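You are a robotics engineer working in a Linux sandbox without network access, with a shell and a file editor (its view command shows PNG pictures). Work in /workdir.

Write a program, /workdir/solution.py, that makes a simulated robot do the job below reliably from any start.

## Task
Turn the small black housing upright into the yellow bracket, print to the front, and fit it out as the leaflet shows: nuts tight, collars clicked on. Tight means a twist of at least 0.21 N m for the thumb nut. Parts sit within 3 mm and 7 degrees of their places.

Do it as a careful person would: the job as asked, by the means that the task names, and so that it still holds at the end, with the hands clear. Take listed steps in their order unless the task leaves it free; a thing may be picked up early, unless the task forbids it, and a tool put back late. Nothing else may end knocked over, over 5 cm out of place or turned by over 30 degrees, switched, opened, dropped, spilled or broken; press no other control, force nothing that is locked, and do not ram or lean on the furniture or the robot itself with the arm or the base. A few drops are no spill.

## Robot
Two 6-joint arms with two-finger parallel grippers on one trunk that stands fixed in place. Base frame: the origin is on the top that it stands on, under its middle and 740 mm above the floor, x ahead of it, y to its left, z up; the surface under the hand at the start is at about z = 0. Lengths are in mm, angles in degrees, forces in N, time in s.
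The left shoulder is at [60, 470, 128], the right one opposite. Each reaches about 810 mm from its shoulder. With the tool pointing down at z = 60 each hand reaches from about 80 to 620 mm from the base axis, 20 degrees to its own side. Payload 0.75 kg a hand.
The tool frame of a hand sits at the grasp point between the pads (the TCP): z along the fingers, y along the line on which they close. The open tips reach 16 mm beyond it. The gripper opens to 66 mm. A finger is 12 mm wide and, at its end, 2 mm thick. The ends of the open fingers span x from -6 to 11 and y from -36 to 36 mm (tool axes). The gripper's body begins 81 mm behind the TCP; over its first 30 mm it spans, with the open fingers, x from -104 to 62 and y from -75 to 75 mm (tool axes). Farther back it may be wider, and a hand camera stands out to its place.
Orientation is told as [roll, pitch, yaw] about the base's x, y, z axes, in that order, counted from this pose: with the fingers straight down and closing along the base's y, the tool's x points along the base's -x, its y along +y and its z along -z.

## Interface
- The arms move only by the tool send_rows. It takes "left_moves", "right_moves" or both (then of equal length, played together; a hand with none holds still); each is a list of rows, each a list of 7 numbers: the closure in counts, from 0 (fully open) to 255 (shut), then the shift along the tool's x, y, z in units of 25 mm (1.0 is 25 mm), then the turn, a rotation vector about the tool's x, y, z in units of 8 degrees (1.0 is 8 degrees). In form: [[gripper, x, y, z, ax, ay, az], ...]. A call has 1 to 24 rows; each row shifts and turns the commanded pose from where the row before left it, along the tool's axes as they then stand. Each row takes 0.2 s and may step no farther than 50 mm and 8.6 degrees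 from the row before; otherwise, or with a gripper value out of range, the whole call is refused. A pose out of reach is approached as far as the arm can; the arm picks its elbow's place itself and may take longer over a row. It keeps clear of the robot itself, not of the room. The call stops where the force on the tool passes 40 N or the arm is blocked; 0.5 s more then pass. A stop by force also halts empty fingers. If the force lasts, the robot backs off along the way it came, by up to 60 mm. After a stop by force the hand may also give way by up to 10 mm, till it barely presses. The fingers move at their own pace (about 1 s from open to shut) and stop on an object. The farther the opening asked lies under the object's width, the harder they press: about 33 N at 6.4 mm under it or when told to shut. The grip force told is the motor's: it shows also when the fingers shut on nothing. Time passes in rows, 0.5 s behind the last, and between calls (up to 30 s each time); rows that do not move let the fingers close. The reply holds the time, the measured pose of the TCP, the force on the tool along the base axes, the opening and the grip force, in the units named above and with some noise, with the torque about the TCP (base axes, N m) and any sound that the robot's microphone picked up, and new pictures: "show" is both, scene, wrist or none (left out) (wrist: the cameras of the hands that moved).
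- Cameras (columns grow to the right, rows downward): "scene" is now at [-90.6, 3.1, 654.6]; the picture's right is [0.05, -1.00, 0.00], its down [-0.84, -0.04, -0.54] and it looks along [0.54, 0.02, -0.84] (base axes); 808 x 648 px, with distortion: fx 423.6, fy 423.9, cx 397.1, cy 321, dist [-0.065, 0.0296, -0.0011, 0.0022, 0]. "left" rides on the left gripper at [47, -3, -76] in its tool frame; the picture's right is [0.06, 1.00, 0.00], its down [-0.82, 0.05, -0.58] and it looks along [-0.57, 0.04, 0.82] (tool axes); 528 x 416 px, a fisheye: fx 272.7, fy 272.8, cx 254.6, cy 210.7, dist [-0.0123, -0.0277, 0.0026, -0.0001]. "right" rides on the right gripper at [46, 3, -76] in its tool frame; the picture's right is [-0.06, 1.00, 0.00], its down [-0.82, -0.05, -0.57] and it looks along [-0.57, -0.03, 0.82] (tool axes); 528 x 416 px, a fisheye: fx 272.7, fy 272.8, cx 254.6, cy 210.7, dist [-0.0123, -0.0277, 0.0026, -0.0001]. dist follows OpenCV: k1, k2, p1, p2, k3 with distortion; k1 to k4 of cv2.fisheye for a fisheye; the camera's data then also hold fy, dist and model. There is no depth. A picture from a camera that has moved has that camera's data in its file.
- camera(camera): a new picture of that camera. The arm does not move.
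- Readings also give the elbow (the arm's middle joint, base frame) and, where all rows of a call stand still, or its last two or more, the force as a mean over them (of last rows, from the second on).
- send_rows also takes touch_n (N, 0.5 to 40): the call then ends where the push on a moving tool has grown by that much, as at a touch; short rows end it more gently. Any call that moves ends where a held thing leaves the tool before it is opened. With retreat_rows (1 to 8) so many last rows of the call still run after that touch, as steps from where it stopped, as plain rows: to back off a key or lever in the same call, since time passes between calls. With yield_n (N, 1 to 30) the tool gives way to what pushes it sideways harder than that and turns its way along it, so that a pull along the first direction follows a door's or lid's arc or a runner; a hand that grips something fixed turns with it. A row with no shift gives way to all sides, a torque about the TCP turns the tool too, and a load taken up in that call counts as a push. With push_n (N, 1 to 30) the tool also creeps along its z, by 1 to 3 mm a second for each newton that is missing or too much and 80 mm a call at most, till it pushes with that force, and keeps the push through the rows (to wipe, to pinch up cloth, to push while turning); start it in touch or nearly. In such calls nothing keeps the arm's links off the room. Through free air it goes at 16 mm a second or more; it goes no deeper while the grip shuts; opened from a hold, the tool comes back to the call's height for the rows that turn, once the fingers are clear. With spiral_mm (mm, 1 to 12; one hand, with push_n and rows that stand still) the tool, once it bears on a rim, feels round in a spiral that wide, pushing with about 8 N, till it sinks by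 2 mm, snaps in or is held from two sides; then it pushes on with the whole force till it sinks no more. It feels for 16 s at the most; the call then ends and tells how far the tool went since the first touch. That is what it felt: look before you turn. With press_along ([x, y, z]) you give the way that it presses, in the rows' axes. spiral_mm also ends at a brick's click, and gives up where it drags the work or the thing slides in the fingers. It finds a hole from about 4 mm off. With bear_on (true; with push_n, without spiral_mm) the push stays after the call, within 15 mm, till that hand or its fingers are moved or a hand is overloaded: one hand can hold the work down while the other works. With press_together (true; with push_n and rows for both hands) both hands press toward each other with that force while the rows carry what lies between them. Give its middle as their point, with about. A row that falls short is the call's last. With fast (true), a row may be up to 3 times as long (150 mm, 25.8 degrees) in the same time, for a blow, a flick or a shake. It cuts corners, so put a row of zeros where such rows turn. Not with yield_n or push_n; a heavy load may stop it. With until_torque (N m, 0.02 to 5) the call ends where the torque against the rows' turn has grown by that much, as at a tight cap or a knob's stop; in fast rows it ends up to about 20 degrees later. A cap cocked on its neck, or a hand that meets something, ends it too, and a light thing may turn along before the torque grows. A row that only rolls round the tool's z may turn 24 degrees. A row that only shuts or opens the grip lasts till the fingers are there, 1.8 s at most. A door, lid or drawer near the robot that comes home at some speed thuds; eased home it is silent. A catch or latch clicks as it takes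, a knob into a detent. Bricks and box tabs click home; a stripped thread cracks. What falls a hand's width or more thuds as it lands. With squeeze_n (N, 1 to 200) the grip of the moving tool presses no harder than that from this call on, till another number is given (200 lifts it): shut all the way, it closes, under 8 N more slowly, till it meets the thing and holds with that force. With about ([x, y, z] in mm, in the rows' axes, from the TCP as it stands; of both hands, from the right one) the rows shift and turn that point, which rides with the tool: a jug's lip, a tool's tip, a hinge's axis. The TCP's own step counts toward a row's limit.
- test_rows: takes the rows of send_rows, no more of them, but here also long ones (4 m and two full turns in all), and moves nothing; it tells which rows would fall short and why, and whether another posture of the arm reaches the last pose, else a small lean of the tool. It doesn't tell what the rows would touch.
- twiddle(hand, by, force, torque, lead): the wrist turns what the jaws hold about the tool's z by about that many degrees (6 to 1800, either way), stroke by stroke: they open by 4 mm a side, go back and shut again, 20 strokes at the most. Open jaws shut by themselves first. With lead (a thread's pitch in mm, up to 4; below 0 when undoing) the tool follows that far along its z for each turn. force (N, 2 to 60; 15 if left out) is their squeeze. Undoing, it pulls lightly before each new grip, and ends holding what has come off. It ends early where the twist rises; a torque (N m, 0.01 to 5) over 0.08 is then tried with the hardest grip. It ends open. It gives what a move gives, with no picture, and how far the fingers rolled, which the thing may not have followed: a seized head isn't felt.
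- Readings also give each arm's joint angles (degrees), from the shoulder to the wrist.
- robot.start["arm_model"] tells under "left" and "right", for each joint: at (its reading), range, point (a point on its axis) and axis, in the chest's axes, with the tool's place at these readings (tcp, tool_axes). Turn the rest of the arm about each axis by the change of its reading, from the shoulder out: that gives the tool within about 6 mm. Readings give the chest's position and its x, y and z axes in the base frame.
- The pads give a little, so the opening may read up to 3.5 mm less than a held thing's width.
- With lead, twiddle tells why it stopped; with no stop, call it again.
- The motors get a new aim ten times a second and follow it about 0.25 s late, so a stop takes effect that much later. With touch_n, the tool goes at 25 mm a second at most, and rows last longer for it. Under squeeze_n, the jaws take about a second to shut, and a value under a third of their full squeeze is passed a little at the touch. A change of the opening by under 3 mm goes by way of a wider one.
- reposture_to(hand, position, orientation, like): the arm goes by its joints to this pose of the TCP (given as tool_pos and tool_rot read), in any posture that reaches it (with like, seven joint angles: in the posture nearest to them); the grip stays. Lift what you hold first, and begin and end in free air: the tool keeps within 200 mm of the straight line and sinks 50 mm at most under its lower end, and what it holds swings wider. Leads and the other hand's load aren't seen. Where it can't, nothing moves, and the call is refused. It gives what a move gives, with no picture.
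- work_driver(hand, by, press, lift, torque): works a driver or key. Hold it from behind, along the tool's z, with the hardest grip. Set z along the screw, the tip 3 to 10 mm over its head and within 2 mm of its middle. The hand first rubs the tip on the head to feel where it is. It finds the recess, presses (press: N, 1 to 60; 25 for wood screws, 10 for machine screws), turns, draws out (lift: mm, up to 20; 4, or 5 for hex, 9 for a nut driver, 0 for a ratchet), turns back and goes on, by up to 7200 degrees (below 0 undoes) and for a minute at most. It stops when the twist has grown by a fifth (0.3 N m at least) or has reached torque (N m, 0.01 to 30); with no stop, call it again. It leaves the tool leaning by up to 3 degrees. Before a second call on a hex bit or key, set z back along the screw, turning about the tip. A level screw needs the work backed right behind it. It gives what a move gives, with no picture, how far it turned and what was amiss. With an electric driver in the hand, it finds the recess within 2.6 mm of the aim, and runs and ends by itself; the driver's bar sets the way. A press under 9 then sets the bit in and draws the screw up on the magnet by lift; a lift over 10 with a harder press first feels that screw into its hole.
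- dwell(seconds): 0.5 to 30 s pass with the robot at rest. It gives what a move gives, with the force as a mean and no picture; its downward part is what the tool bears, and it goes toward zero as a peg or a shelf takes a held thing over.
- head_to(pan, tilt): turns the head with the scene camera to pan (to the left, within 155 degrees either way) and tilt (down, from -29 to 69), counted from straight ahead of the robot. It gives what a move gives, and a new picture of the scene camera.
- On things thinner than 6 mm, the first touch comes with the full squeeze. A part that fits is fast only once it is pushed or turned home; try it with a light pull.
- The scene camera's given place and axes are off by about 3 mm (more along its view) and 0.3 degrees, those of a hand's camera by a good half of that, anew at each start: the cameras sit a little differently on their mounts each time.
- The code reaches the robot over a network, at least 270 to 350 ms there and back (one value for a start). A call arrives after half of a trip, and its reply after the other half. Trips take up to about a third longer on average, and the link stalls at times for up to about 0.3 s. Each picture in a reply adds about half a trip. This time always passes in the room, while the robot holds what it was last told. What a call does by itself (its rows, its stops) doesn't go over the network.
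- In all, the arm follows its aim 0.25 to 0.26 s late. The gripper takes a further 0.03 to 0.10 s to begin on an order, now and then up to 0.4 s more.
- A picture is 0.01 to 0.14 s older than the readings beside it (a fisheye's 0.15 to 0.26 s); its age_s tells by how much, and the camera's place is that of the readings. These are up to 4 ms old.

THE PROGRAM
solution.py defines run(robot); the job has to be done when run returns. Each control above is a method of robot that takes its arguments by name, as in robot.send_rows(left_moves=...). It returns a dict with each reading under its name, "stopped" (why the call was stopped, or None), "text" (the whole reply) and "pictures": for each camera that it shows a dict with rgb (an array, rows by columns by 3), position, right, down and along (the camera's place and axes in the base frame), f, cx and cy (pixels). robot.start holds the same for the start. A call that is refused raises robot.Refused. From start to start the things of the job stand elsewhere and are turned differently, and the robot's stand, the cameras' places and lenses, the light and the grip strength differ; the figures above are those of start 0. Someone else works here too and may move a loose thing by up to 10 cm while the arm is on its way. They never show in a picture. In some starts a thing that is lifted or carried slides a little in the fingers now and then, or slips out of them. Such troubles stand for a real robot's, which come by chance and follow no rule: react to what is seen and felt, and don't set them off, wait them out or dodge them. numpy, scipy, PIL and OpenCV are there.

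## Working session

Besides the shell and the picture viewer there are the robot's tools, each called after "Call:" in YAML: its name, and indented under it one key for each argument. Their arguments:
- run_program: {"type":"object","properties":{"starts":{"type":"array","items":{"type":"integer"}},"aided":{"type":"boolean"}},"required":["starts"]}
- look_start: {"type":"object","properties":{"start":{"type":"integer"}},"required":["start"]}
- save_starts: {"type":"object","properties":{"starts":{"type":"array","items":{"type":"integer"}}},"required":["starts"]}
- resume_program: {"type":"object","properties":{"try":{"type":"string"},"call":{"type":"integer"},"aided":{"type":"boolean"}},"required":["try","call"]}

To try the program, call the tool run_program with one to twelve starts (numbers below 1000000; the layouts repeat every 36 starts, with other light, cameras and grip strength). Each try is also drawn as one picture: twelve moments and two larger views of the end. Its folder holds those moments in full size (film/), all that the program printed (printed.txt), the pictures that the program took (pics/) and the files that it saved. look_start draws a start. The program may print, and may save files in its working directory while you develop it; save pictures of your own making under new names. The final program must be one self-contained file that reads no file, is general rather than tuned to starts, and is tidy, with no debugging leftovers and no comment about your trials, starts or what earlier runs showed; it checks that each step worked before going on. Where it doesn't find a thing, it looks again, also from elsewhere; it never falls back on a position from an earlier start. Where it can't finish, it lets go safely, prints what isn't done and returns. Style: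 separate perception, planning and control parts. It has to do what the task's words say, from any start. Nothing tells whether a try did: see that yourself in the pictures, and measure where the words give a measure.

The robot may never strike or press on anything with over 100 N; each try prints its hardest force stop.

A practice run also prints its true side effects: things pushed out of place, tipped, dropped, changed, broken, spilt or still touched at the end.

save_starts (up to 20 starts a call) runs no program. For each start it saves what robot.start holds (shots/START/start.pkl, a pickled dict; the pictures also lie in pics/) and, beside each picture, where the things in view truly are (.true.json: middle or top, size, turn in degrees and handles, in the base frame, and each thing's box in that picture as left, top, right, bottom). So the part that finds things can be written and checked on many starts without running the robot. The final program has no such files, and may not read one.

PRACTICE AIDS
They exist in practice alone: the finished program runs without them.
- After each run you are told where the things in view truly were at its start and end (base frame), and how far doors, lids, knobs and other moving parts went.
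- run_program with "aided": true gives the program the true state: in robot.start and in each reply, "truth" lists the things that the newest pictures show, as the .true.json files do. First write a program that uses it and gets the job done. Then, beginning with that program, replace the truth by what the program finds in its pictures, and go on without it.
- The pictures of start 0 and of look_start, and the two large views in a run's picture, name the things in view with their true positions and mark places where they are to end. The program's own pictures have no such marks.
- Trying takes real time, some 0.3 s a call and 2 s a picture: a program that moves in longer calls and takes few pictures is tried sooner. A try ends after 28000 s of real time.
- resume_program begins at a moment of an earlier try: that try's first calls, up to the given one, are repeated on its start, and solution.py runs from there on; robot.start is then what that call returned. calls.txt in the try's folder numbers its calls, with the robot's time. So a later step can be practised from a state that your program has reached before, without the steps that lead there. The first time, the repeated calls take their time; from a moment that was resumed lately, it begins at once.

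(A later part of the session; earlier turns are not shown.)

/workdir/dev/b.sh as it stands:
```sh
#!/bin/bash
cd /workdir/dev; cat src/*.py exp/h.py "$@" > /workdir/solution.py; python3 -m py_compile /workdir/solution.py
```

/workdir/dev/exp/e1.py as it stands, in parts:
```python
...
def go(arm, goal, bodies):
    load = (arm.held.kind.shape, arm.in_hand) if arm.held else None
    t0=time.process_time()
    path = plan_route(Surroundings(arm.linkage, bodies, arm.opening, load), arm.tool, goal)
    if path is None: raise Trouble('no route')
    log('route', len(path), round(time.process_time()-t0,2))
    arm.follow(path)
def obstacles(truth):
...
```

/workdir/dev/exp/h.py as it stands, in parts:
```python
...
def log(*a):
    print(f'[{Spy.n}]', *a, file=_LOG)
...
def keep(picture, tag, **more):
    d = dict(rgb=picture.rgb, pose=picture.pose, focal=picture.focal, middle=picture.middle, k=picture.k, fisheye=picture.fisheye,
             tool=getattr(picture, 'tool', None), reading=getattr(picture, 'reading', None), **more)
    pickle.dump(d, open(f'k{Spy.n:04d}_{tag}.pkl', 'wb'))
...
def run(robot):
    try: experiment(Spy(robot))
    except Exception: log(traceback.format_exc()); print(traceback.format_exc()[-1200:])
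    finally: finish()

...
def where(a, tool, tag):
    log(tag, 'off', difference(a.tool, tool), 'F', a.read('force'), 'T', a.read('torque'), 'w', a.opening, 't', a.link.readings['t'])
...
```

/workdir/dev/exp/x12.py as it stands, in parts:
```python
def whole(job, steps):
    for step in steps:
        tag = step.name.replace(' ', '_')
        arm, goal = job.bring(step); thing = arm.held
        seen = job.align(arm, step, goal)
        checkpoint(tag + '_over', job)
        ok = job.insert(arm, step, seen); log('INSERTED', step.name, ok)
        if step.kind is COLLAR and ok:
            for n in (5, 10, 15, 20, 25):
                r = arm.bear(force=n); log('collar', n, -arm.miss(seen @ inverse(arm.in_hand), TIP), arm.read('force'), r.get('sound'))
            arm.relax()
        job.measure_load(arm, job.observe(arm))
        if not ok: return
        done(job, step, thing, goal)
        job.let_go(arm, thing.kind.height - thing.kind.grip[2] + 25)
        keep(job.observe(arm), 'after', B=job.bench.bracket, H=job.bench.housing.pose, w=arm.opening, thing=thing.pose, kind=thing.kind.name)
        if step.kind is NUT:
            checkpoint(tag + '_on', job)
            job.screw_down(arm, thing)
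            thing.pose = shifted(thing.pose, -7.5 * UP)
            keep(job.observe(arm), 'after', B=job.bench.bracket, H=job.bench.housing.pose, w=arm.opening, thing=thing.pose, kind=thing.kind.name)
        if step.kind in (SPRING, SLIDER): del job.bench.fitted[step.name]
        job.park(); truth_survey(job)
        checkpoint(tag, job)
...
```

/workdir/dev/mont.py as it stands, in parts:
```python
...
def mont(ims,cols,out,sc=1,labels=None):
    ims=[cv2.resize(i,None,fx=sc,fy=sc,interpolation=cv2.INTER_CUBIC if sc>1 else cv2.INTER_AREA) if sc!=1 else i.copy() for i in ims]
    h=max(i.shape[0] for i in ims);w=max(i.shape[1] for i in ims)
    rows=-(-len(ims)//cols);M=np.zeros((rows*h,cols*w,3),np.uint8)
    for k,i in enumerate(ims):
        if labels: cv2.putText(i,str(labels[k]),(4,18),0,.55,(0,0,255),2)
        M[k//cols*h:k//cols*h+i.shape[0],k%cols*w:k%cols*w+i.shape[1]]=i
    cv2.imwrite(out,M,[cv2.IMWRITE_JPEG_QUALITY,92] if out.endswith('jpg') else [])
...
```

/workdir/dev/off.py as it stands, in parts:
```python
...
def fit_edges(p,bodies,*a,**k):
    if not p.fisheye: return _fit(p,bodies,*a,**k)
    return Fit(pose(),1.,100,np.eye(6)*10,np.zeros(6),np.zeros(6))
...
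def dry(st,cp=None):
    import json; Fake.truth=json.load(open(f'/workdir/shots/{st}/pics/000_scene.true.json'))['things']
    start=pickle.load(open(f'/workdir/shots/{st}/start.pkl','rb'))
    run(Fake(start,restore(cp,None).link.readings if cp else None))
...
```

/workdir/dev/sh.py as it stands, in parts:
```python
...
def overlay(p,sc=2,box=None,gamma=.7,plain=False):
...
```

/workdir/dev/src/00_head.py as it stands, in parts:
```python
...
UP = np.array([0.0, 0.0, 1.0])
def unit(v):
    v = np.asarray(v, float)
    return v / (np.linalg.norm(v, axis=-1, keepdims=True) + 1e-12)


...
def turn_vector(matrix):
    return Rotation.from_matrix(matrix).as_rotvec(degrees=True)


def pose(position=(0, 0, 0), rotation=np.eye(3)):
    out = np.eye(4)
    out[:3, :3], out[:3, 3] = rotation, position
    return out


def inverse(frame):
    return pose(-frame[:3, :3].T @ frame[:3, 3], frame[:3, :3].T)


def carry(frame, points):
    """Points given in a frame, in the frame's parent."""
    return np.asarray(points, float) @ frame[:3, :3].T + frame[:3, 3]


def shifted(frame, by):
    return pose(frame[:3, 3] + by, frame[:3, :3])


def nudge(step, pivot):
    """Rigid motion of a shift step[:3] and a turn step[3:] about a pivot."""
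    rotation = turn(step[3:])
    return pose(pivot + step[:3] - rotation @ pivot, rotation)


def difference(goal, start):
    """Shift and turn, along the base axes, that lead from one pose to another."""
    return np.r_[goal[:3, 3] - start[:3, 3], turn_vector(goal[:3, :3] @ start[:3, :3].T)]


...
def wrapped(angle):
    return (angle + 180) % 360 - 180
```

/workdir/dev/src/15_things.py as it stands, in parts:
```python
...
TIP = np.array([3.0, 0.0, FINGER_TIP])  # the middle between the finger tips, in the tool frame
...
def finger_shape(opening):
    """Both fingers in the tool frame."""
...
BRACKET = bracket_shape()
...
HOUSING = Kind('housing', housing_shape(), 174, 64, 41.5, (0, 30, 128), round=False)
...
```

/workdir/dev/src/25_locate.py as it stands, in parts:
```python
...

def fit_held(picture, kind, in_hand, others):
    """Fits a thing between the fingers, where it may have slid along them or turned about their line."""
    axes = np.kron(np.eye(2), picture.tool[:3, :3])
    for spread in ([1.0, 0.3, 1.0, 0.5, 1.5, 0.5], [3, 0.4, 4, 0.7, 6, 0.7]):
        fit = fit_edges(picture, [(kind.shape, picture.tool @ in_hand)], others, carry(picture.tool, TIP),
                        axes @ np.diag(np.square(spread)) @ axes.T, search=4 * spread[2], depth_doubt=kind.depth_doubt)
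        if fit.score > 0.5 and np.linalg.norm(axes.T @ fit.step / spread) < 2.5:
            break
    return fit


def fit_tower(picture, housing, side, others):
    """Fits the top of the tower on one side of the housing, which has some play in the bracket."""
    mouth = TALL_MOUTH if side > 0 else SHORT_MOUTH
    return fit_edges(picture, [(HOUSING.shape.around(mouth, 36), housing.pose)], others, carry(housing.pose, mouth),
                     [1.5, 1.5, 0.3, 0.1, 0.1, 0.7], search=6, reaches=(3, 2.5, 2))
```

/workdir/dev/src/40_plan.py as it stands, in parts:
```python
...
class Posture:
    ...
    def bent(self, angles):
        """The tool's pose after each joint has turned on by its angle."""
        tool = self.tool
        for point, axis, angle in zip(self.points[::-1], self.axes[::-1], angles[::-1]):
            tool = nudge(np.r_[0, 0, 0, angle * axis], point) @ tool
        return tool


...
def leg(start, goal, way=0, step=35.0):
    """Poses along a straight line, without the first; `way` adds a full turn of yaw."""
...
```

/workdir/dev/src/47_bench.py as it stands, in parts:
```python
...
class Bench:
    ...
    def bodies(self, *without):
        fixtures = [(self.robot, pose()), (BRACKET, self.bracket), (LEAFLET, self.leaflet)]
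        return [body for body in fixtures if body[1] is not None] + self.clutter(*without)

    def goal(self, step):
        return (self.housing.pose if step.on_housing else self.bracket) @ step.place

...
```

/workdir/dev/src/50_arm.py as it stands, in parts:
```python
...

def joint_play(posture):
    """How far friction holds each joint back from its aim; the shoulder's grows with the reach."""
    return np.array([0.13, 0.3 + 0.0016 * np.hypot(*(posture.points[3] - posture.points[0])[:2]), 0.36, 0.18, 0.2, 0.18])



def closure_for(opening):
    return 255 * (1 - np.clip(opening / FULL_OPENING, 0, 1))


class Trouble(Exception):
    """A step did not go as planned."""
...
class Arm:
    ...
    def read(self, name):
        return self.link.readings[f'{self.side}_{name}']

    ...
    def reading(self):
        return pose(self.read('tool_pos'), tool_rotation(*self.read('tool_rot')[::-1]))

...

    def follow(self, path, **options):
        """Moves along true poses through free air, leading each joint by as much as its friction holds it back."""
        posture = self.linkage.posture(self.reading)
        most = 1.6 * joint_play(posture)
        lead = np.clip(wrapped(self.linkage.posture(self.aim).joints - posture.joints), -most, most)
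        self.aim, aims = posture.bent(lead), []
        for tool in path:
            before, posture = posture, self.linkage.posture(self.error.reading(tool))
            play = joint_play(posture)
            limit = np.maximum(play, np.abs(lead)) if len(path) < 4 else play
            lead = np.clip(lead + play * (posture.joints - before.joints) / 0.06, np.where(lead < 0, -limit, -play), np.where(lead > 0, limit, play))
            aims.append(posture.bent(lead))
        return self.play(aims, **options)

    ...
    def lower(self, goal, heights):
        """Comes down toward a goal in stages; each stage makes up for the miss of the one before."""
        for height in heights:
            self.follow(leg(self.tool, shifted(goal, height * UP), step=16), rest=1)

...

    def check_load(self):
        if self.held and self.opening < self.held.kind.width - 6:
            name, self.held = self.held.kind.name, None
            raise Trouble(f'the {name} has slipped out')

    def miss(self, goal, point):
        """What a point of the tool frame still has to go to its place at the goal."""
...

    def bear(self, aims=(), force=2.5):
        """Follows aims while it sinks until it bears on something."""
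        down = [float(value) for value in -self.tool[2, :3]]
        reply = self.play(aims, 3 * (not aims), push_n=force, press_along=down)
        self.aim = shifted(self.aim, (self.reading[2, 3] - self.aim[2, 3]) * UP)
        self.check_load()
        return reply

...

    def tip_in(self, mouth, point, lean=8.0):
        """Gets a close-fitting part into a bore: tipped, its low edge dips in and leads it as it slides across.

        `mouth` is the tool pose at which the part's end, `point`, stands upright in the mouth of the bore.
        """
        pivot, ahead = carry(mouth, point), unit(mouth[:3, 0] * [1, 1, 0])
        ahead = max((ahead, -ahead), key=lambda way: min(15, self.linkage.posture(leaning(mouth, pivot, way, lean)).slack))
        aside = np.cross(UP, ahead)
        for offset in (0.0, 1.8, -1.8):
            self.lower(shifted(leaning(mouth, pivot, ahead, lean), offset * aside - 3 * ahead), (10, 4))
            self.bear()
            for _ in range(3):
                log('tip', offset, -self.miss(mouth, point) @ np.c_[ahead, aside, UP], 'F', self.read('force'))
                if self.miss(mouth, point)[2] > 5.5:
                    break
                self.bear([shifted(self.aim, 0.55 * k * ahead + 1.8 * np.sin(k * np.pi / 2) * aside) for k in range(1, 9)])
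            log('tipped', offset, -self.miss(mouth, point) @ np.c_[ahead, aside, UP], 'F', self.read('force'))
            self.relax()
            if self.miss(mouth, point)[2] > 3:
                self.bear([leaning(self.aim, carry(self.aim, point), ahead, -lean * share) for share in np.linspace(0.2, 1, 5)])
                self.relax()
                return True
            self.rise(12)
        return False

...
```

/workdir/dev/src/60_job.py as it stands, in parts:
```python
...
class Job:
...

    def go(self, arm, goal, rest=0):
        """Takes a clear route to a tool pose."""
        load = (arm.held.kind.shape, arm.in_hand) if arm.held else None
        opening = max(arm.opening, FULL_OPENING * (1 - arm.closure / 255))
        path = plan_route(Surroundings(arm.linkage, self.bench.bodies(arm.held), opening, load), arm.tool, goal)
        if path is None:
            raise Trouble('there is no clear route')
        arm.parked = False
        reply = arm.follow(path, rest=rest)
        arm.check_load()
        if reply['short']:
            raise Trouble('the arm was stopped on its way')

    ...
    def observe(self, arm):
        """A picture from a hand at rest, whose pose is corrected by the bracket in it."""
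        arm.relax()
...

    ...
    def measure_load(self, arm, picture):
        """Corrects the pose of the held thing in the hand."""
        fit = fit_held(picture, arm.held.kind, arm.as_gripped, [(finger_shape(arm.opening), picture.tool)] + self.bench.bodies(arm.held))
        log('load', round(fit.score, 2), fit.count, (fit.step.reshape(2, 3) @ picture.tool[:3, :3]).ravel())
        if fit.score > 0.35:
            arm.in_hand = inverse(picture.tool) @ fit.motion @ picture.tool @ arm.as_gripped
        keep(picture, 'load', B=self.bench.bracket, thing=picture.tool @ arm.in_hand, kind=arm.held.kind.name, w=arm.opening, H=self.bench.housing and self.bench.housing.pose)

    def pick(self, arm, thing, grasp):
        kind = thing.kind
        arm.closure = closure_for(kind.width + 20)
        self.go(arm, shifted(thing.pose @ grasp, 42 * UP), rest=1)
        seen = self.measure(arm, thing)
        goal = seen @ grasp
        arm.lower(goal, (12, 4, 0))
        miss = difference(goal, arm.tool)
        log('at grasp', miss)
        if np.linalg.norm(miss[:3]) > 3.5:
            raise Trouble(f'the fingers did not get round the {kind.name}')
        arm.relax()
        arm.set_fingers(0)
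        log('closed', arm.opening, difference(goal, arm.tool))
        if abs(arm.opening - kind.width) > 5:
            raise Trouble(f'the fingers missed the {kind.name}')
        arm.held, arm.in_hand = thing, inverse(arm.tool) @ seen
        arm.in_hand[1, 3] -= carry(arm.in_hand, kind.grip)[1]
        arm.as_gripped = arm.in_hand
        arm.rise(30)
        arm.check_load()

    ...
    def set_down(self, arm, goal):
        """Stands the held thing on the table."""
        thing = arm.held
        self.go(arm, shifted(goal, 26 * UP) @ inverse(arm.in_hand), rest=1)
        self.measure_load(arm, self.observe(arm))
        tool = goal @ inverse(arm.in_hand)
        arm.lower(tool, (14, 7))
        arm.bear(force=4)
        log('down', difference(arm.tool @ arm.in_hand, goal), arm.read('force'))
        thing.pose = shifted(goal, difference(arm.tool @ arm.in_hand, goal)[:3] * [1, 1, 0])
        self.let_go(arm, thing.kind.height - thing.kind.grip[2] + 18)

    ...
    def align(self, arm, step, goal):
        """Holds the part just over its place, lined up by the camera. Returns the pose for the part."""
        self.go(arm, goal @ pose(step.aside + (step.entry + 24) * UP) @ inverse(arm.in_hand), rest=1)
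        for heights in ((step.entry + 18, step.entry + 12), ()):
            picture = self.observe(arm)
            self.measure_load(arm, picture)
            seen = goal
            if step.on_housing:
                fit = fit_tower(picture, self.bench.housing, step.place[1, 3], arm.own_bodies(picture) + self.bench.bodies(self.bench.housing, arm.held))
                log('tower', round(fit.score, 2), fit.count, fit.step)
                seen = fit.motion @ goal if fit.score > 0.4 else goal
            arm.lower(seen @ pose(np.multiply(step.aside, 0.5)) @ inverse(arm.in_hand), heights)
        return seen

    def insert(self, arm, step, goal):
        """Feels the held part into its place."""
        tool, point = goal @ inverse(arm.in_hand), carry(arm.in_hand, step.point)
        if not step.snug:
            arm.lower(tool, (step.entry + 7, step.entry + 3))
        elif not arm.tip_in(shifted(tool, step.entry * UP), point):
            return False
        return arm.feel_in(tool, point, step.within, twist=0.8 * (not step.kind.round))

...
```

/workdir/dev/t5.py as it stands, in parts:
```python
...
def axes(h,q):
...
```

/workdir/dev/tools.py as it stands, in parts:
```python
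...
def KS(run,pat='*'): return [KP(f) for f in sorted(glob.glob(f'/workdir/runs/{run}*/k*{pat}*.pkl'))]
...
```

```bash
cd /workdir/runs; ls -d 019*; grep -v "send_rows {'push_n': [0-9.]*} *$" 019_start0/log.txt | cut -c1-200
```

```text
019_start0
[1] high tip [210.8 200.1 149.7] q [-7.74, 110.82] F [1.9, -2.7, 1.1] t 2.3
[1] aim [208.6 200.8 152.4]
[2] down40 tip [210.5 200.2 119.7] q [-7.31, 116.33] F [0.0, 1.1, 1.2] t 4.0
[3] up40 tip [208.4 202.4 145.9] q [-7.91, 111.74] F [1.4, -1.1, -2.5] t 5.7
[4] down40 tip [209.6 200.5 118.4] q [-7.36, 116.64] F [-0.3, 0.1, 2.2] t 7.4
[5] airpush tip [209.7 200.1 109.1] q [-6.66, 117.78] F [0.3, 0.7, 1.8] t 10.3
[6] rest tip [209.8 200.3 107.9] q [-6.52, 117.88] F [-0.5, -0.1, 1.6] t 11.8
[7] down5 tip [209.8 200.3 102.9] q [-6.23, 118.59] F [-0.7, -0.6, 2.5] t 13.3
[8] down5 tip [209.9 200.3  97.9] q [-5.84, 119.2] F [-0.5, 0.5, 1.5] t 14.8
[9] down30 tip [210.5 199.3  68. ] q [-2.99, 122.34] F [-0.2, -0.9, 1.4] t 16.5
[10] push2.5 tip [210.9 199.1  52.9] q [-1.3, 123.69] F [0.3, 0.2, 1.1] t 20.4
[11] push2.5 tip [210.9 198.7  38.4] q [0.34, 125.01] F [1.4, 0.0, 2.4] t 24.4
[12] push2.5 tip [211.5 198.2  22.9] q [2.37, 126.11] F [-0.8, -0.5, 0.6] t 28.4
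[13] push2.5 tip [211.7 197.9   8.1] q [4.4, 127.09] F [-0.2, 0.2, 2.3] t 32.3
[14] push2.5 tip [210.7 199.7   0.1] q [5.55, 127.56] F [0.6, -0.8, 0.1] t 36.2
[15] push2.5 tip [210.7 199.9  -0. ] q [5.58, 127.53] F [-0.6, 2.1, 8.1] t 40.1
[16] push2.5 tip [210.7 199.9  -0. ] q [5.58, 127.53] F [0.2, 2.1, 5.2] t 44.0
[17] rest tip [210.7 199.9  -0. ] q [5.54, 127.6] F [-1.1, 3.6, 7.2] t 45.6
[18]     dwell {'seconds': 3} 
[18] dwell tip [210.7 199.9  -0. ] q [5.54, 127.6] F [-1.1, 3.6, 7.2] t 45.6
[19] up5 tip [209.9 201.2   0.1] q [5.54, 127.57] F [0.2, -0.1, -1.0] t 51.0
[20] up5 tip [208.1 204.2   0.6] q [5.44, 127.57] F [1.1, -0.7, -2.8] t 52.5
[21] up5 tip [207.6 204.7   5.9] q [4.67, 127.27] F [-0.5, -0.5, -3.5] t 53.9
[22] up5 tip [208.3 203.6  11.1] q [4.03, 126.82] F [-0.5, -0.2, -3.0] t 55.4
[23] up5 tip [208.  204.4  15.2] q [3.48, 126.54] F [-0.3, 0.5, -3.3] t 56.9
[24] up5 tip [207.9 204.4  20.2] q [2.81, 126.18] F [-0.2, -0.1, -2.6] t 58.3
[25] down5 tip [209.2 202.3  20.3] q [2.8, 126.18] F [0.4, -1.1, -0.7] t 59.8
[26] down5 tip [210.9 199.2  20.3] q [2.78, 126.2] F [0.1, 0.2, 1.1] t 61.4
[27] down5 tip [211.7 197.7  17.1] q [3.28, 126.35] F [0.1, -0.1, 0.9] t 62.9
[28] down5 tip [211.9 197.4  11.9] q [3.97, 126.72] F [0.5, -0.1, 1.8] t 64.3
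[29] down5 tip [212.  197.6   6.9] q [4.63, 127.08] F [-0.8, -0.2, 1.2] t 65.8
[30] down5 tip [212.1 197.1   2.1] q [5.38, 127.29] F [0.2, -0.1, 1.5] t 67.3
[31]     send_rows {'push_n': 15} stopped in row 4 (left hand): the force on the tool passed its limit at 46 N (the readings are from after the stop); the commanded pose is now the measured one stops 
[31] push15 tip [212.  197.1   0.1] q [5.51, 127.64] F [0.3, 1.0, 5.3] t 69.2
[32]     send_rows {'push_n': 15}  stops so far: 1, the hardest at 46 N
[32] push15 tip [212.3 196.4  -0. ] q [5.29, 127.98] F [-6.8, 9.3, 29.9] t 72.1
[33]     send_rows {'push_n': 15}  stops so far: 1, the hardest at 46 N
[33] push15 tip [212.3 196.9   0.1] q [5.28, 127.97] F [-1.3, 3.4, 6.4] t 75.0
[34]     send_rows {}  stops so far: 1, the hardest at 46 N
[34] rest tip [212.3 196.9   0.2] q [5.27, 127.96] F [-1.8, 2.6, 5.1] t 76.5
[35]     send_rows {}  stops so far: 1, the hardest at 46 N
[35] up5 tip [211.9 198.7   0.2] q [5.3, 127.9] F [-0.9, 0.5, -1.0] t 78.0
[36]     send_rows {}  stops so far: 1, the hardest at 46 N
[36] up5 tip [210.4 201.2   1. ] q [5.27, 127.71] F [-0.6, 1.6, -1.5] t 79.6
[37]     send_rows {}  stops so far: 1, the hardest at 46 N
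[37] up5 tip [210.  201.7   4.4] q [4.87, 127.38] F [-0.6, -0.4, -3.0] t 81.1
[38]     send_rows {}  stops so far: 1, the hardest at 46 N
[38] up5 tip [209.9 201.8   9.6] q [4.13, 127.07] F [0.0, -0.3, -2.6] t 82.6
[39]     send_rows {}  stops so far: 1, the hardest at 46 N
[39] up5 tip [210.1 201.   13.7] q [3.7, 126.62] F [-0.4, 0.9, -2.1] t 84.1
[40]     send_rows {}  stops so far: 1, the hardest at 46 N
[40] up5 tip [209.9 201.7  19.8] q [2.81, 126.29] F [0.4, 0.2, -2.5] t 85.7
[41]     send_rows {}  stops so far: 1, the hardest at 46 N
[41] up5 tip [210.1 201.5  24.8] q [2.18, 125.89] F [-0.4, 1.1, -2.3] t 87.2
[42]     send_rows {}  stops so far: 1, the hardest at 46 N
[42] up5 tip [210.1 201.6  30.1] q [1.53, 125.45] F [-0.9, 1.0, -2.7] t 88.7
[43]     send_rows {'touch_n': 3}  stops so far: 1, the hardest at 46 N
[43] touch3 tip [213.  196.2  29.4] q [1.56, 125.61] F [0.4, -1.0, 1.4] t 90.1
[44]     send_rows {'touch_n': 3}  stops so far: 1, the hardest at 46 N
[44] touch3 tip [213.2 196.1  19. ] q [2.69, 126.66] F [0.2, -0.7, 2.2] t 91.5
[45]     send_rows {'touch_n': 3}  stops so far: 1, the hardest at 46 N
[45] touch3 tip [214.1 194.7   6.9] q [4.59, 127.15] F [-1.1, -0.4, 1.3] t 93.0
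[46]     send_rows {'touch_n': 3} stopped in row 2 (left hand): the force on the tool changed by as much as was asked; the commanded pose now lies on the row's line, as far along as the tool got stops
[46] touch3 tip [214.4 194.9   0. ] q [5.53, 127.63] F [-0.7, -0.7, 3.8] t 94.6
[47]     send_rows {'touch_n': 3} stopped in row 2 (left hand): the force on the tool changed by as much as was asked; the commanded pose now lies on the row's line, as far along as the tool got stops
[47] touch3 tip [212.9 197.7   0.1] q [5.57, 127.55] F [-1.7, 0.8, -0.4] t 96.1
[48]     send_rows {'touch_n': 3} stopped in row 2 (left hand): the force on the tool changed by as much as was asked; the commanded pose now lies on the row's line, as far along as the tool got stops
[48] touch3 tip [213.2 197.    0.3] q [5.37, 127.76] F [0.6, -0.7, 1.8] t 97.5
[49]     send_rows {}  stops so far: 1, the hardest at 46 N
[49] up5 tip [210.7 200.1   0.4] q [5.4, 127.7] F [-0.1, 0.4, -1.7] t 99.0
[50]     send_rows {}  stops so far: 1, the hardest at 46 N
[50] up5 tip [209.7 202.2   2.6] q [5.14, 127.47] F [0.4, 0.2, -3.3] t 100.5
[51]     send_rows {}  stops so far: 1, the hardest at 46 N
[51] up5 tip [210.1 202.1   7.6] q [4.41, 127.2] F [-0.7, 0.1, -2.1] t 102.0
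[52]     send_rows {}  stops so far: 1, the hardest at 46 N
[52] up5 tip [209.8 202.5  12. ] q [3.76, 126.96] F [0.5, -0.9, -1.9] t 103.5
[53]     send_rows {}  stops so far: 1, the hardest at 46 N
[53] up5 tip [209.7 202.8  17.9] q [2.89, 126.65] F [0.3, -0.9, -2.8] t 105.0
[54]     send_rows {}  stops so far: 1, the hardest at 46 N
[54] up5 tip [209.9 202.6  22.7] q [2.34, 126.19] F [0.0, -1.1, -3.0] t 106.5
```

```bash
cd /workdir/dev; python3 - <<'E'
import re
p='src/50_arm.py'; s=open(p).read()
a=s.index('def joint_play'); b=s.index('def closure_for')
s=s[:a]+'''def joint_play(posture):
    """How far friction holds each joint back from its aim; the shoulder's grows with the reach."""
    return np.array([0.13, 0.3 + 0.0017 * np.hypot(*(posture.points[3] - posture.points[0])[:2]), 0.38, 0.18, 0.2, 0.18])


'''+s[b:]
a=s.index('    def follow('); b=s.index('    def check_load')
s=s[:a]+'''    def lead(self, posture):
        """By how much each joint's aim is ahead of it."""
        play = joint_play(posture)
        return np.clip(wrapped(self.linkage.posture(self.aim).joints - posture.joints), -play, play)

    def follow(self, path):
        """Moves along true poses through free air, leading each joint by as much as its friction holds it back."""
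        posture = self.linkage.posture(self.reading)
        lead, run, aims = self.lead(posture), np.zeros(6), []
        self.aim = posture.bent(lead)
        for tool in path:
            before, posture = posture, self.linkage.posture(self.error.reading(tool))
            play, step = joint_play(posture), posture.joints - before.joints
            lead, run = np.clip(lead + play * step / 0.06, -play, play), np.clip(run + step, -1.5, 1.5)
            aims.append(posture.bent(lead))
        reply = self.play(aims, rest=1)
        if not reply['short']:  # a joint that has just run far trails by its play, whatever gravity adds to its aim
            posture = self.linkage.posture(self.reading)
            self.aim = posture.bent(np.where(np.abs(run) == 1.5, lead, self.lead(posture)))
        return reply

    def relax(self):
        """Aims at where the hand is, so that it neither creeps nor presses."""
        return self.play([self.reading])

    def sparing_shoulder(self, goal, point):
        """The goal, leaned a little about a point where that saves the shoulder from turning back through its play."""
        now = self.linkage.posture(self.reading)
        way = np.sign(np.round(self.lead(now)[1]))
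        for angle in sorted(np.arange(-3, 3.1, 0.25), key=abs):
            leaned = nudge(np.r_[0, 0, 0, angle * now.axes[1]], carry(goal, point)) @ goal
            if way * (self.linkage.posture(self.error.reading(leaned)).joints[1] - now.joints[1]) >= 0:
                return leaned
        return goal

    def lower(self, goal, heights, point=TIP):
        """Comes down toward a goal in stages; each stage makes up for the miss of the one before."""
        for height in heights:
            self.follow(leg(self.tool, self.sparing_shoulder(shifted(goal, height * UP), point), step=16))
            log('   lower', height, -self.miss(shifted(goal, height * UP), point), turn_vector(goal[:3, :3].T @ self.tool[:3, :3]))

    def rise(self, height):
        return self.follow(leg(self.tool, shifted(self.tool, height * UP), step=12))

'''+s[b:]
a=s.index('    def bear('); b=s.index('    def tip_in')
s=s[:a]+'''    def bear(self, aims=(), rest=0, force=2.5):
        """Follows aims, or rests, while it sinks slowly until it bears on something. Returns how far it sank."""
        before = self.reading[2, 3]
        reply = self.play(aims, rest, push_n=force, press_along=[float(value) for value in -self.tool[2, :3]])
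        sunk = before - self.reading[2, 3]
        if not reply['short']:
            self.aim = shifted(self.aim, -sunk * UP)
        self.check_load()
        return sunk

    def sink(self, depth):
        """Sinks by a depth, or as far as it can."""
        while depth > 0:
            rows = int(np.clip(1.6 * depth, 6, 24))
            sunk = self.bear(rest=rows)
            if sunk < 0.25 * rows:
                return
            depth -= sunk

    def feel_in(self, goal, point, within, twist=0.0):
        """Sinks to a goal, and circles lightly wherever it is held up. Tells whether it has got there."""
        outward = unit((goal[:3, 3] - self.linkage.shoulder) * [1, 1, 0])
        for radius in (0.5, 1.3, 2.2, 3.0, None):
            self.sink(2 - self.miss(goal, point)[2])
            height = -self.miss(goal, point)[2]
            log('feel', radius, -self.miss(goal, point), 'F', self.read('force'))
            if height <= within or radius is None:
                break
            middle, pivot = self.aim, carry(self.aim, point)
            self.bear([nudge(np.r_[(radius + 2.2) * np.cos(a) * outward + (radius + 1) * np.sin(a) * np.cross(UP, outward),
                                   0, 0, twist * np.sin(2 * a)], pivot) @ middle for a in np.radians(np.arange(0, 391, 30))] + [middle])
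            log('circled', -self.miss(goal, point), 'F', self.read('force'))
        self.relax()
        return height <= within

'''+s[b:]
s=s.replace("""offset * aside - 3 * ahead), (10, 4))
            self.bear()
""","""offset * aside - 3 * ahead), (10, 4), point)
            self.sink(6)
""")
open(p,'w').write(s)

p='src/60_job.py'; s=open(p).read()
s=s.replace("def go(self, arm, goal, rest=0):","def go(self, arm, goal):").replace("arm.follow(path, rest=rest)","arm.follow(path)").replace(", rest=1)",")")
s=s.replace("""        arm.lower(tool, (14, 7))
        arm.bear(force=4)
""","""        arm.lower(tool, (14, 6), arm.in_hand[:3, 3])
        arm.sink(20)
""")
s=s.replace("arm.lower(seen @ pose(np.multiply(step.aside, 0.5)) @ inverse(arm.in_hand), heights)","arm.lower(seen @ pose(np.multiply(step.aside, 0.5)) @ inverse(arm.in_hand), heights, carry(arm.in_hand, step.point))")
s=s.replace("arm.lower(tool, (step.entry + 7, step.entry + 3))","arm.lower(tool, (step.entry + 7, step.entry + 3), point)")
s=s.replace("""        miss = difference(goal, arm.tool)
        log('at grasp', miss)
        if np.linalg.norm(miss[:3]) > 3.5:""","""        miss = arm.miss(goal, TIP)
        log('at grasp', miss)
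        if np.linalg.norm(miss) > 4:""")
open(p,'w').write(s)
E
cat tools.py | head -60; cat sh.py; ls ../runs/018_start13
```

```text
import glob,pickle,sys,json,time
sys.path.insert(0,'/workdir/dev')
from mont import mont
np.set_printoptions(suppress=True,precision=2,linewidth=170)
TOOL_DOWN=np.diag([-1.,1.,-1.])
def toolpose(l,h): return pose(l[h+'_tool_pos'],Rotation.from_euler('xyz',l[h+'_tool_rot'],degrees=True).as_matrix()@TOOL_DOWN)
def LP(run,i):
    r=pickle.load(open(glob.glob(f'/workdir/runs/{run}*/p{i:03d}*.pkl')[0],'rb')); h=list(r['pictures'])[0]
    p=Picture(r['pictures'][h]); p.hand=h; p.last=r['last']; p.truth=r.get('truth')
    if h!='scene': p.tool=toolpose(p.last,h); p.width=p.last[h+'_width']
    return p
def draw(pic,groups,sc=2,box=None,gamma=1):
    im=cv2.resize((255*(pic.rgb[:,:,::-1]/255.)**gamma).astype('uint8'),None,fx=sc,fy=sc,interpolation=cv2.INTER_CUBIC)
    for bodies,others,*kw in groups:
        o=visible_outline(pic,bodies,others,*kw)
        if len(o.points)==0: continue
        px=pic.project(o.points); off,q=nearest_edges(pic,px,o,2)
        for (u,v),a,b in zip(px,off,q):
            cv2.circle(im,(int(((u+.5)*sc-.5)*16),int(((v+.5)*sc-.5)*16)),14,(255,255,0) if abs(a)<1.2 and b>.25 else (255,0,255),-1,cv2.LINE_AA,4)
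    if box: im=im[int(box[1]*sc):int(box[3]*sc),int(box[0]*sc):int(box[2]*sc)]
    return im
from scipy.spatial import cKDTree
def calibrate(make,P,keys,views,rounds=(4,3,2,2),psig=3.0,clear=3.0,verbose=True):
    """views: dicts pic, frame, others, pivot, spread ; make(P,view)->Shape"""
    P={k:v+(.0137*np.sin(7.3*j+1) if k in keys else 0) for j,(k,v) in enumerate(P.items())}; P0=dict(P); nk=len(keys)
    for v in views: v.setdefault('step',np.zeros(6))
    for reach in rounds:
        cache={}; data=[]
        for v in views:
            key=v.get('key')
            if key not in cache:
                S=make(P,v); cache[key]=(S,[(make({**P,k:P[k]+1e-5},v).points-S.points)/1e-5 for k in keys],cKDTree(S.points))
            S,D,tree=cache[key]; pic=v['pic']; F=nudge(v['step'],v['pivot'])@v['frame']
            o=visible_outline(pic,[(S,F)],v['others'],clear)
            if len(o.points)<5: data.append(None); continue
            idx=tree.query(carry(inverse(F),o.points))[1]; px=pic.project(o.points); off,q=nearest_edges(pic,px,o,reach)
            Jp=np.stack([((pic.project(carry(F,S.points[idx]+.01*d[idx]))-px)/.01*o.normals).sum(1) for d in D],1)
            Jv=np.stack([((pic.project(carry(nudge(v['step']+.01*a,v['pivot'])@v['frame'],S.points[idx]))-px)/.01*o.normals).sum(1) for a in np.eye(6)],1)
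            data.append((Jp,Jv,off,q))
        n=nk+6*len(views); x=np.zeros(n)
        for width in np.geomspace(reach,.6,5):
            H=np.zeros((n,n)); g=np.zeros(n); H[:nk,:nk]=np.eye(nk)/psig**2; g[:nk]=[(P0[k]-P[k])/psig**2 for k in keys]
            for j,(v,d) in enumerate(zip(views,data)):
                s=nk+6*j+np.arange(6); pr=np.asarray(v['spread'],float)**-2.; H[s,s]+=pr; g[s]-=pr*v['step']
                if d is None: continue
                Jp,Jv,off,q=d; I=np.r_[np.arange(nk),s]; J=np.c_[Jp,Jv]; r=off-J@x[I]; w=q/(1+(r/width)**2)**2*min(1,100/len(r))/width**2
                H[np.ix_(I,I)]+=J.T@(w[:,None]*J); g[I]+=J.T@(w*off); v['score']=np.mean((np.abs(r)<1.2)*np.minimum(1,2*q)); v['rms']=np.median(np.abs(r))
            x=np.linalg.solve(H,g)
        for k,d in zip(keys,x): P[k]+=d
        for j,v in enumerate(views): v['step']=v['step']+x[nk+6*j:][:6]
    sd=np.sqrt(np.diag(np.linalg.inv(H)))
    if verbose: print({k:round(float(P[k]),2) for k in P}); print('sd',dict(zip(keys,[round(float(s),2) for s in sd])))
    return P
def SP(i,c='scene'):
    s=pickle.load(open(f'/workdir/shots/{i}/start.pkl','rb')); p=Picture(s['pictures'][c]); p.hand=c; p.last=s
    p.truth=json.load(open(f'/workdir/shots/{i}/pics/000_{c}.true.json'))['things']
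    if c!='scene': p.tool=toolpose(s,c); p.width=s[c+'_width']
    return p
BR=[(300,50),(200,0),(300,-50),(250,0),(150,0),(300,50),(150,50),(250,0),(300,50),(250,0),(300,50),(300,-50),(150,50),(300,50),(150,50),(250,50),(250,0),(250,100),(250,50),(150,0),(250,0),(250,-50),(300,50),(300,50),(250,0),(300,50),(150,0),(250,100),(250,0),(200,0),(300,50),(250,100),(200,50),(200,0),(250,0),(200,-50)]
def KP(f):
# show kept pictures with model overlay: sh.py run pat... 
exec(open('/workdir/dev/pre.py').read())
KN={k.name:k for k in (HOUSING,CLAMP,NUT,SPRING,SLIDER,SPOUT,COLLAR)}
def overlay(p,sc=2,box=None,gamma=.7,plain=False):
    g=[]; fing=[(finger_shape(p.w),p.tool)] if getattr(p,'w',None) is not None else []
    B=[(BRACKET,p.B)] if getattr(p,'B',None) is not None else []
    H=[(HOUSING.shape,p.H)] if getattr(p,'H',None) is not None else []
    T=[(KN[p.kind].shape,p.thing)] if getattr(p,'thing',None) is not None else []
    if not plain:
        if B: g.append((B,H+T+fing))
        if H: g.append((H,B+T+fing))
        if T: g.append((T,B+H+fing))
    return draw(p,g,sc,box,gamma)
if __name__=='__main__':
    import argparse; A=argparse.ArgumentParser(); A.add_argument('run'); A.add_argument('pats',nargs='*'); A.add_argument('-s',type=float,default=2); A.add_argument('-c',type=int,default=2); A.add_argument('-b',type=int,nargs=4); A.add_argument('-p',action='store_true'); A.add_argument('-g',type=float,default=.7)
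    a=A.parse_args(); ps=[p for pat in a.pats for p in KS(a.run,pat)]
    mont([overlay(p,a.s,a.b,a.g,a.p) for p in ps],a.c,'/workdir/dev/v.jpg',1,[p.name for p in ps])
calls.pkl
calls.txt
film
film.png
k0003_scene.pkl
k0006_cal.pkl
k0009_cal.pkl
k0012_cal.pkl
k0015_cal.pkl
k0019_cal.pkl
k0022_cal.pkl
k0025_cal.pkl
k0028_cal.pkl
k0031_measure.pkl
k0040_load.pkl
k0049_measure.pkl
log.txt
pics
printed.txt
solution.py
```

```bash
cd /workdir/dev; python3 - <<'E'
p='src/25_locate.py'; s=open(p).read()
a=s.index('def fit_held'); b=s.index('def fit_tower')
s=s[:a]+'''def fit_held(picture, kind, in_hand, others):
    """The pose in the hand of a thing that may have slid along the fingers or turned about their line, and its score."""
    axes = np.kron(np.eye(2), picture.tool[:3, :3])
    snug, loose = np.array([1.0, 0.3, 1.0, 0.5, 1.5, 0.5]), np.array([3, 0.4, 4, 0.7, 6, 0.7])
    best = (-np.inf, in_hand, 0.0)
    for angle, spread in [(0, snug)] + [(angle, loose) for angle in (0, 10, -10, 20, -20, 32, -32, 45, -45)]:
        start = picture.tool @ nudge(np.r_[0, 0, 0, 0, angle, 0], TIP / 2) @ in_hand
        fit = fit_edges(picture, [(kind.shape, start)], others, carry(picture.tool, TIP / 2),
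                        axes @ np.diag(spread ** 2) @ axes.T, search=4 * spread[2], depth_doubt=kind.depth_doubt)
        strain = np.linalg.norm(axes.T @ fit.step / spread)
        merit = fit.score - 0.05 * max(0, strain - 2) - 0.002 * abs(angle) - 0.04 * (spread is loose)
        if merit > best[0]:
            best = (merit, inverse(picture.tool) @ fit.motion @ start, fit.score)
        if merit > 0.55:
            break
    return best[1:]


'''+s[b:]
open(p,'w').write(s)
p='src/60_job.py'; s=open(p).read()
a=s.index('        fit = fit_held('); b=s.index("        keep(picture, 'load'")
s=s[:a]+'''        in_hand, score = fit_held(picture, arm.held.kind, arm.as_gripped, [(finger_shape(arm.opening), picture.tool)] + self.bench.bodies(arm.held))
        log('load', round(score, 2), carry(in_hand, arm.held.kind.grip) - carry(arm.as_gripped, arm.held.kind.grip), turn_vector(in_hand[:3, :3] @ arm.as_gripped[:3, :3].T))
        if score > 0.35:
            arm.in_hand = in_hand
'''+s[b:]
s=s.replace("""        self.go(arm, shifted(goal, 26 * UP) @ inverse(arm.in_hand))
        self.measure_load(arm, self.observe(arm))
""","""        self.hold_at(arm, shifted(goal, 26 * UP))
""")
s=s.replace("""    def pick(self, arm, thing, grasp):""","""    def hold_at(self, arm, frame):
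        \"\"\"Brings the held thing to a pose, also if it has slid in the fingers on the way. Returns a picture from there.\"\"\"
        for _ in range(3):
            self.go(arm, frame @ inverse(arm.in_hand))
            picture, before = self.observe(arm), arm.in_hand
            self.measure_load(arm, picture)
            if np.linalg.norm(difference(arm.in_hand, before) * [1, 1, 1, 2, 2, 2]) < 8:
                return picture
            arm.as_gripped = arm.in_hand
        raise Trouble(f'the {arm.held.kind.name} does not stay put in the fingers')

    def pick(self, arm, thing, grasp):""")
a=s.index("        self.go(arm, goal @ pose(step.aside"); b=s.index("            seen = goal\n")
s=s[:a]+'''        picture = self.hold_at(arm, goal @ pose(step.aside + (step.entry + 24) * UP))
        for heights in ((step.entry + 18, step.entry + 12), ()):
            if not heights:
                picture = self.observe(arm)
                self.measure_load(arm, picture)
'''+s[b:]
open(p,'w').write(s)
E
cat > t23.py <<'E'
exec(open('/workdir/dev/sh.py').read().split("if __name__")[0])
ims=[]
for p in KS('018_start13','*load*')+KS('018_start0','*load*')[-1:]:
    t=time.time(); ih=inverse(p.tool)@p.thing
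    n,sc=fit_held(p,HOUSING,ih,[(finger_shape(p.w),p.tool),(BRACKET,p.B)])
    print(p.name,sc,turn_vector(n[:3,:3]@ih[:3,:3].T),carry(n,HOUSING.grip)-carry(ih,HOUSING.grip),time.time()-t)
    p.thing=p.tool@n; ims.append(overlay(p,1.5))
mont(ims,2,'/workdir/dev/v.jpg',1)
E
tail -12 tools.py; python3 t23.py
```

```text
    return p
BR=[(300,50),(200,0),(300,-50),(250,0),(150,0),(300,50),(150,50),(250,0),(300,50),(250,0),(300,50),(300,-50),(150,50),(300,50),(150,50),(250,50),(250,0),(250,100),(250,50),(150,0),(250,0),(250,-50),(300,50),(300,50),(250,0),(300,50),(150,0),(250,100),(250,0),(200,0),(300,50),(250,100),(200,50),(200,0),(250,0),(200,-50)]
def KP(f):
    d=pickle.load(open(f,'rb')); p=Picture.__new__(Picture); p.__dict__.update(d)
    p.smooth=cv2.GaussianBlur(p.rgb.astype(np.float32),(0,0),0.6); p.tone=tone(p.smooth); p.name=f.split('/')[-1][:-4]
    return p
def KS(run,pat='*'): return [KP(f) for f in sorted(glob.glob(f'/workdir/runs/{run}*/k*{pat}*.pkl'))]
def truth_thing(t):
    kind = {'small black housing': HOUSING, 'green spring': SPRING, 'white slider': SLIDER, 'toe clamp': CLAMP, 'grey hose spout': SPOUT, 'thumb nut': NUT, 'orange collar': COLLAR}.get(t['name'])
    if kind is None: return None
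    if kind is HOUSING and t['tilt'] > 45: return Thing(kind, pose(t['centre'], turn([0, 0, t['yaw'] + 90]) @ turn([0, 90, 0])) @ pose([0, 0, -87]))
    return Thing(kind, pose([*t['centre'][:2], t['foot_top_z'][0]], turn([0, 0, t['yaw']])))
k0040_load 0.6903676714004494 [ -0.94 -20.2    0.52] [-0.92 -0.34 -0.04] 0.705895185470581
k0076_load 0.3420357649120312 [0.18 0.87 0.3 ] [ 1.49 -0.33 -1.65] 2.0859954357147217
```

```bash
cd /workdir/dev; sed -i 's/print(traceback.format_exc()\[-1200:\])/print(traceback.format_exc()[-120:])/' exp/h.py; sed -i 's/r = arm.bear(force=n); log(.collar., n, -arm.miss(seen @ inverse(arm.in_hand), TIP), arm.read(.force.), r.get(.sound.))/pass/' exp/x12.py
python3 - <<'E'
p='/workdir/dev/exp/x12.py'; s=open(p).read()
a=s.index('            for n in (5,'); b=s.index('            arm.relax()')
s=s[:a]+'''            arm.sink(6)
            for n in range(16):
                r = arm.play([shifted(arm.aim, -3 * UP)], rest=2); log('collar', n, -arm.miss(seen @ inverse(arm.in_hand), arm.in_hand[:3, 3]), arm.read('force'), r.get('sound'))
                if r['short'] or 'click' in r['text'] or arm.read('force')[2] > 30: break
'''+s[b:]
open(p,'w').write(s)
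E
./b.sh exp/x12.py; timeout 300 python3 -c "exec(open('/workdir/dev/off.py').read()); dry(0)"; grep -c . /tmp/off/log.txt; grep "INSERTED\|Error" /tmp/off/log.txt
```

```text
475
[76] INSERTED housing True
[110] INSERTED right toe clamp True
[167] INSERTED left toe clamp True
[198] INSERTED right thumb nut True
[258] INSERTED left thumb nut True
[323] INSERTED spring True
[356] INSERTED slider True
[390] INSERTED short spout True
[424] INSERTED tall spout True
[461] INSERTED short collar True
[517] INSERTED tall collar True
```

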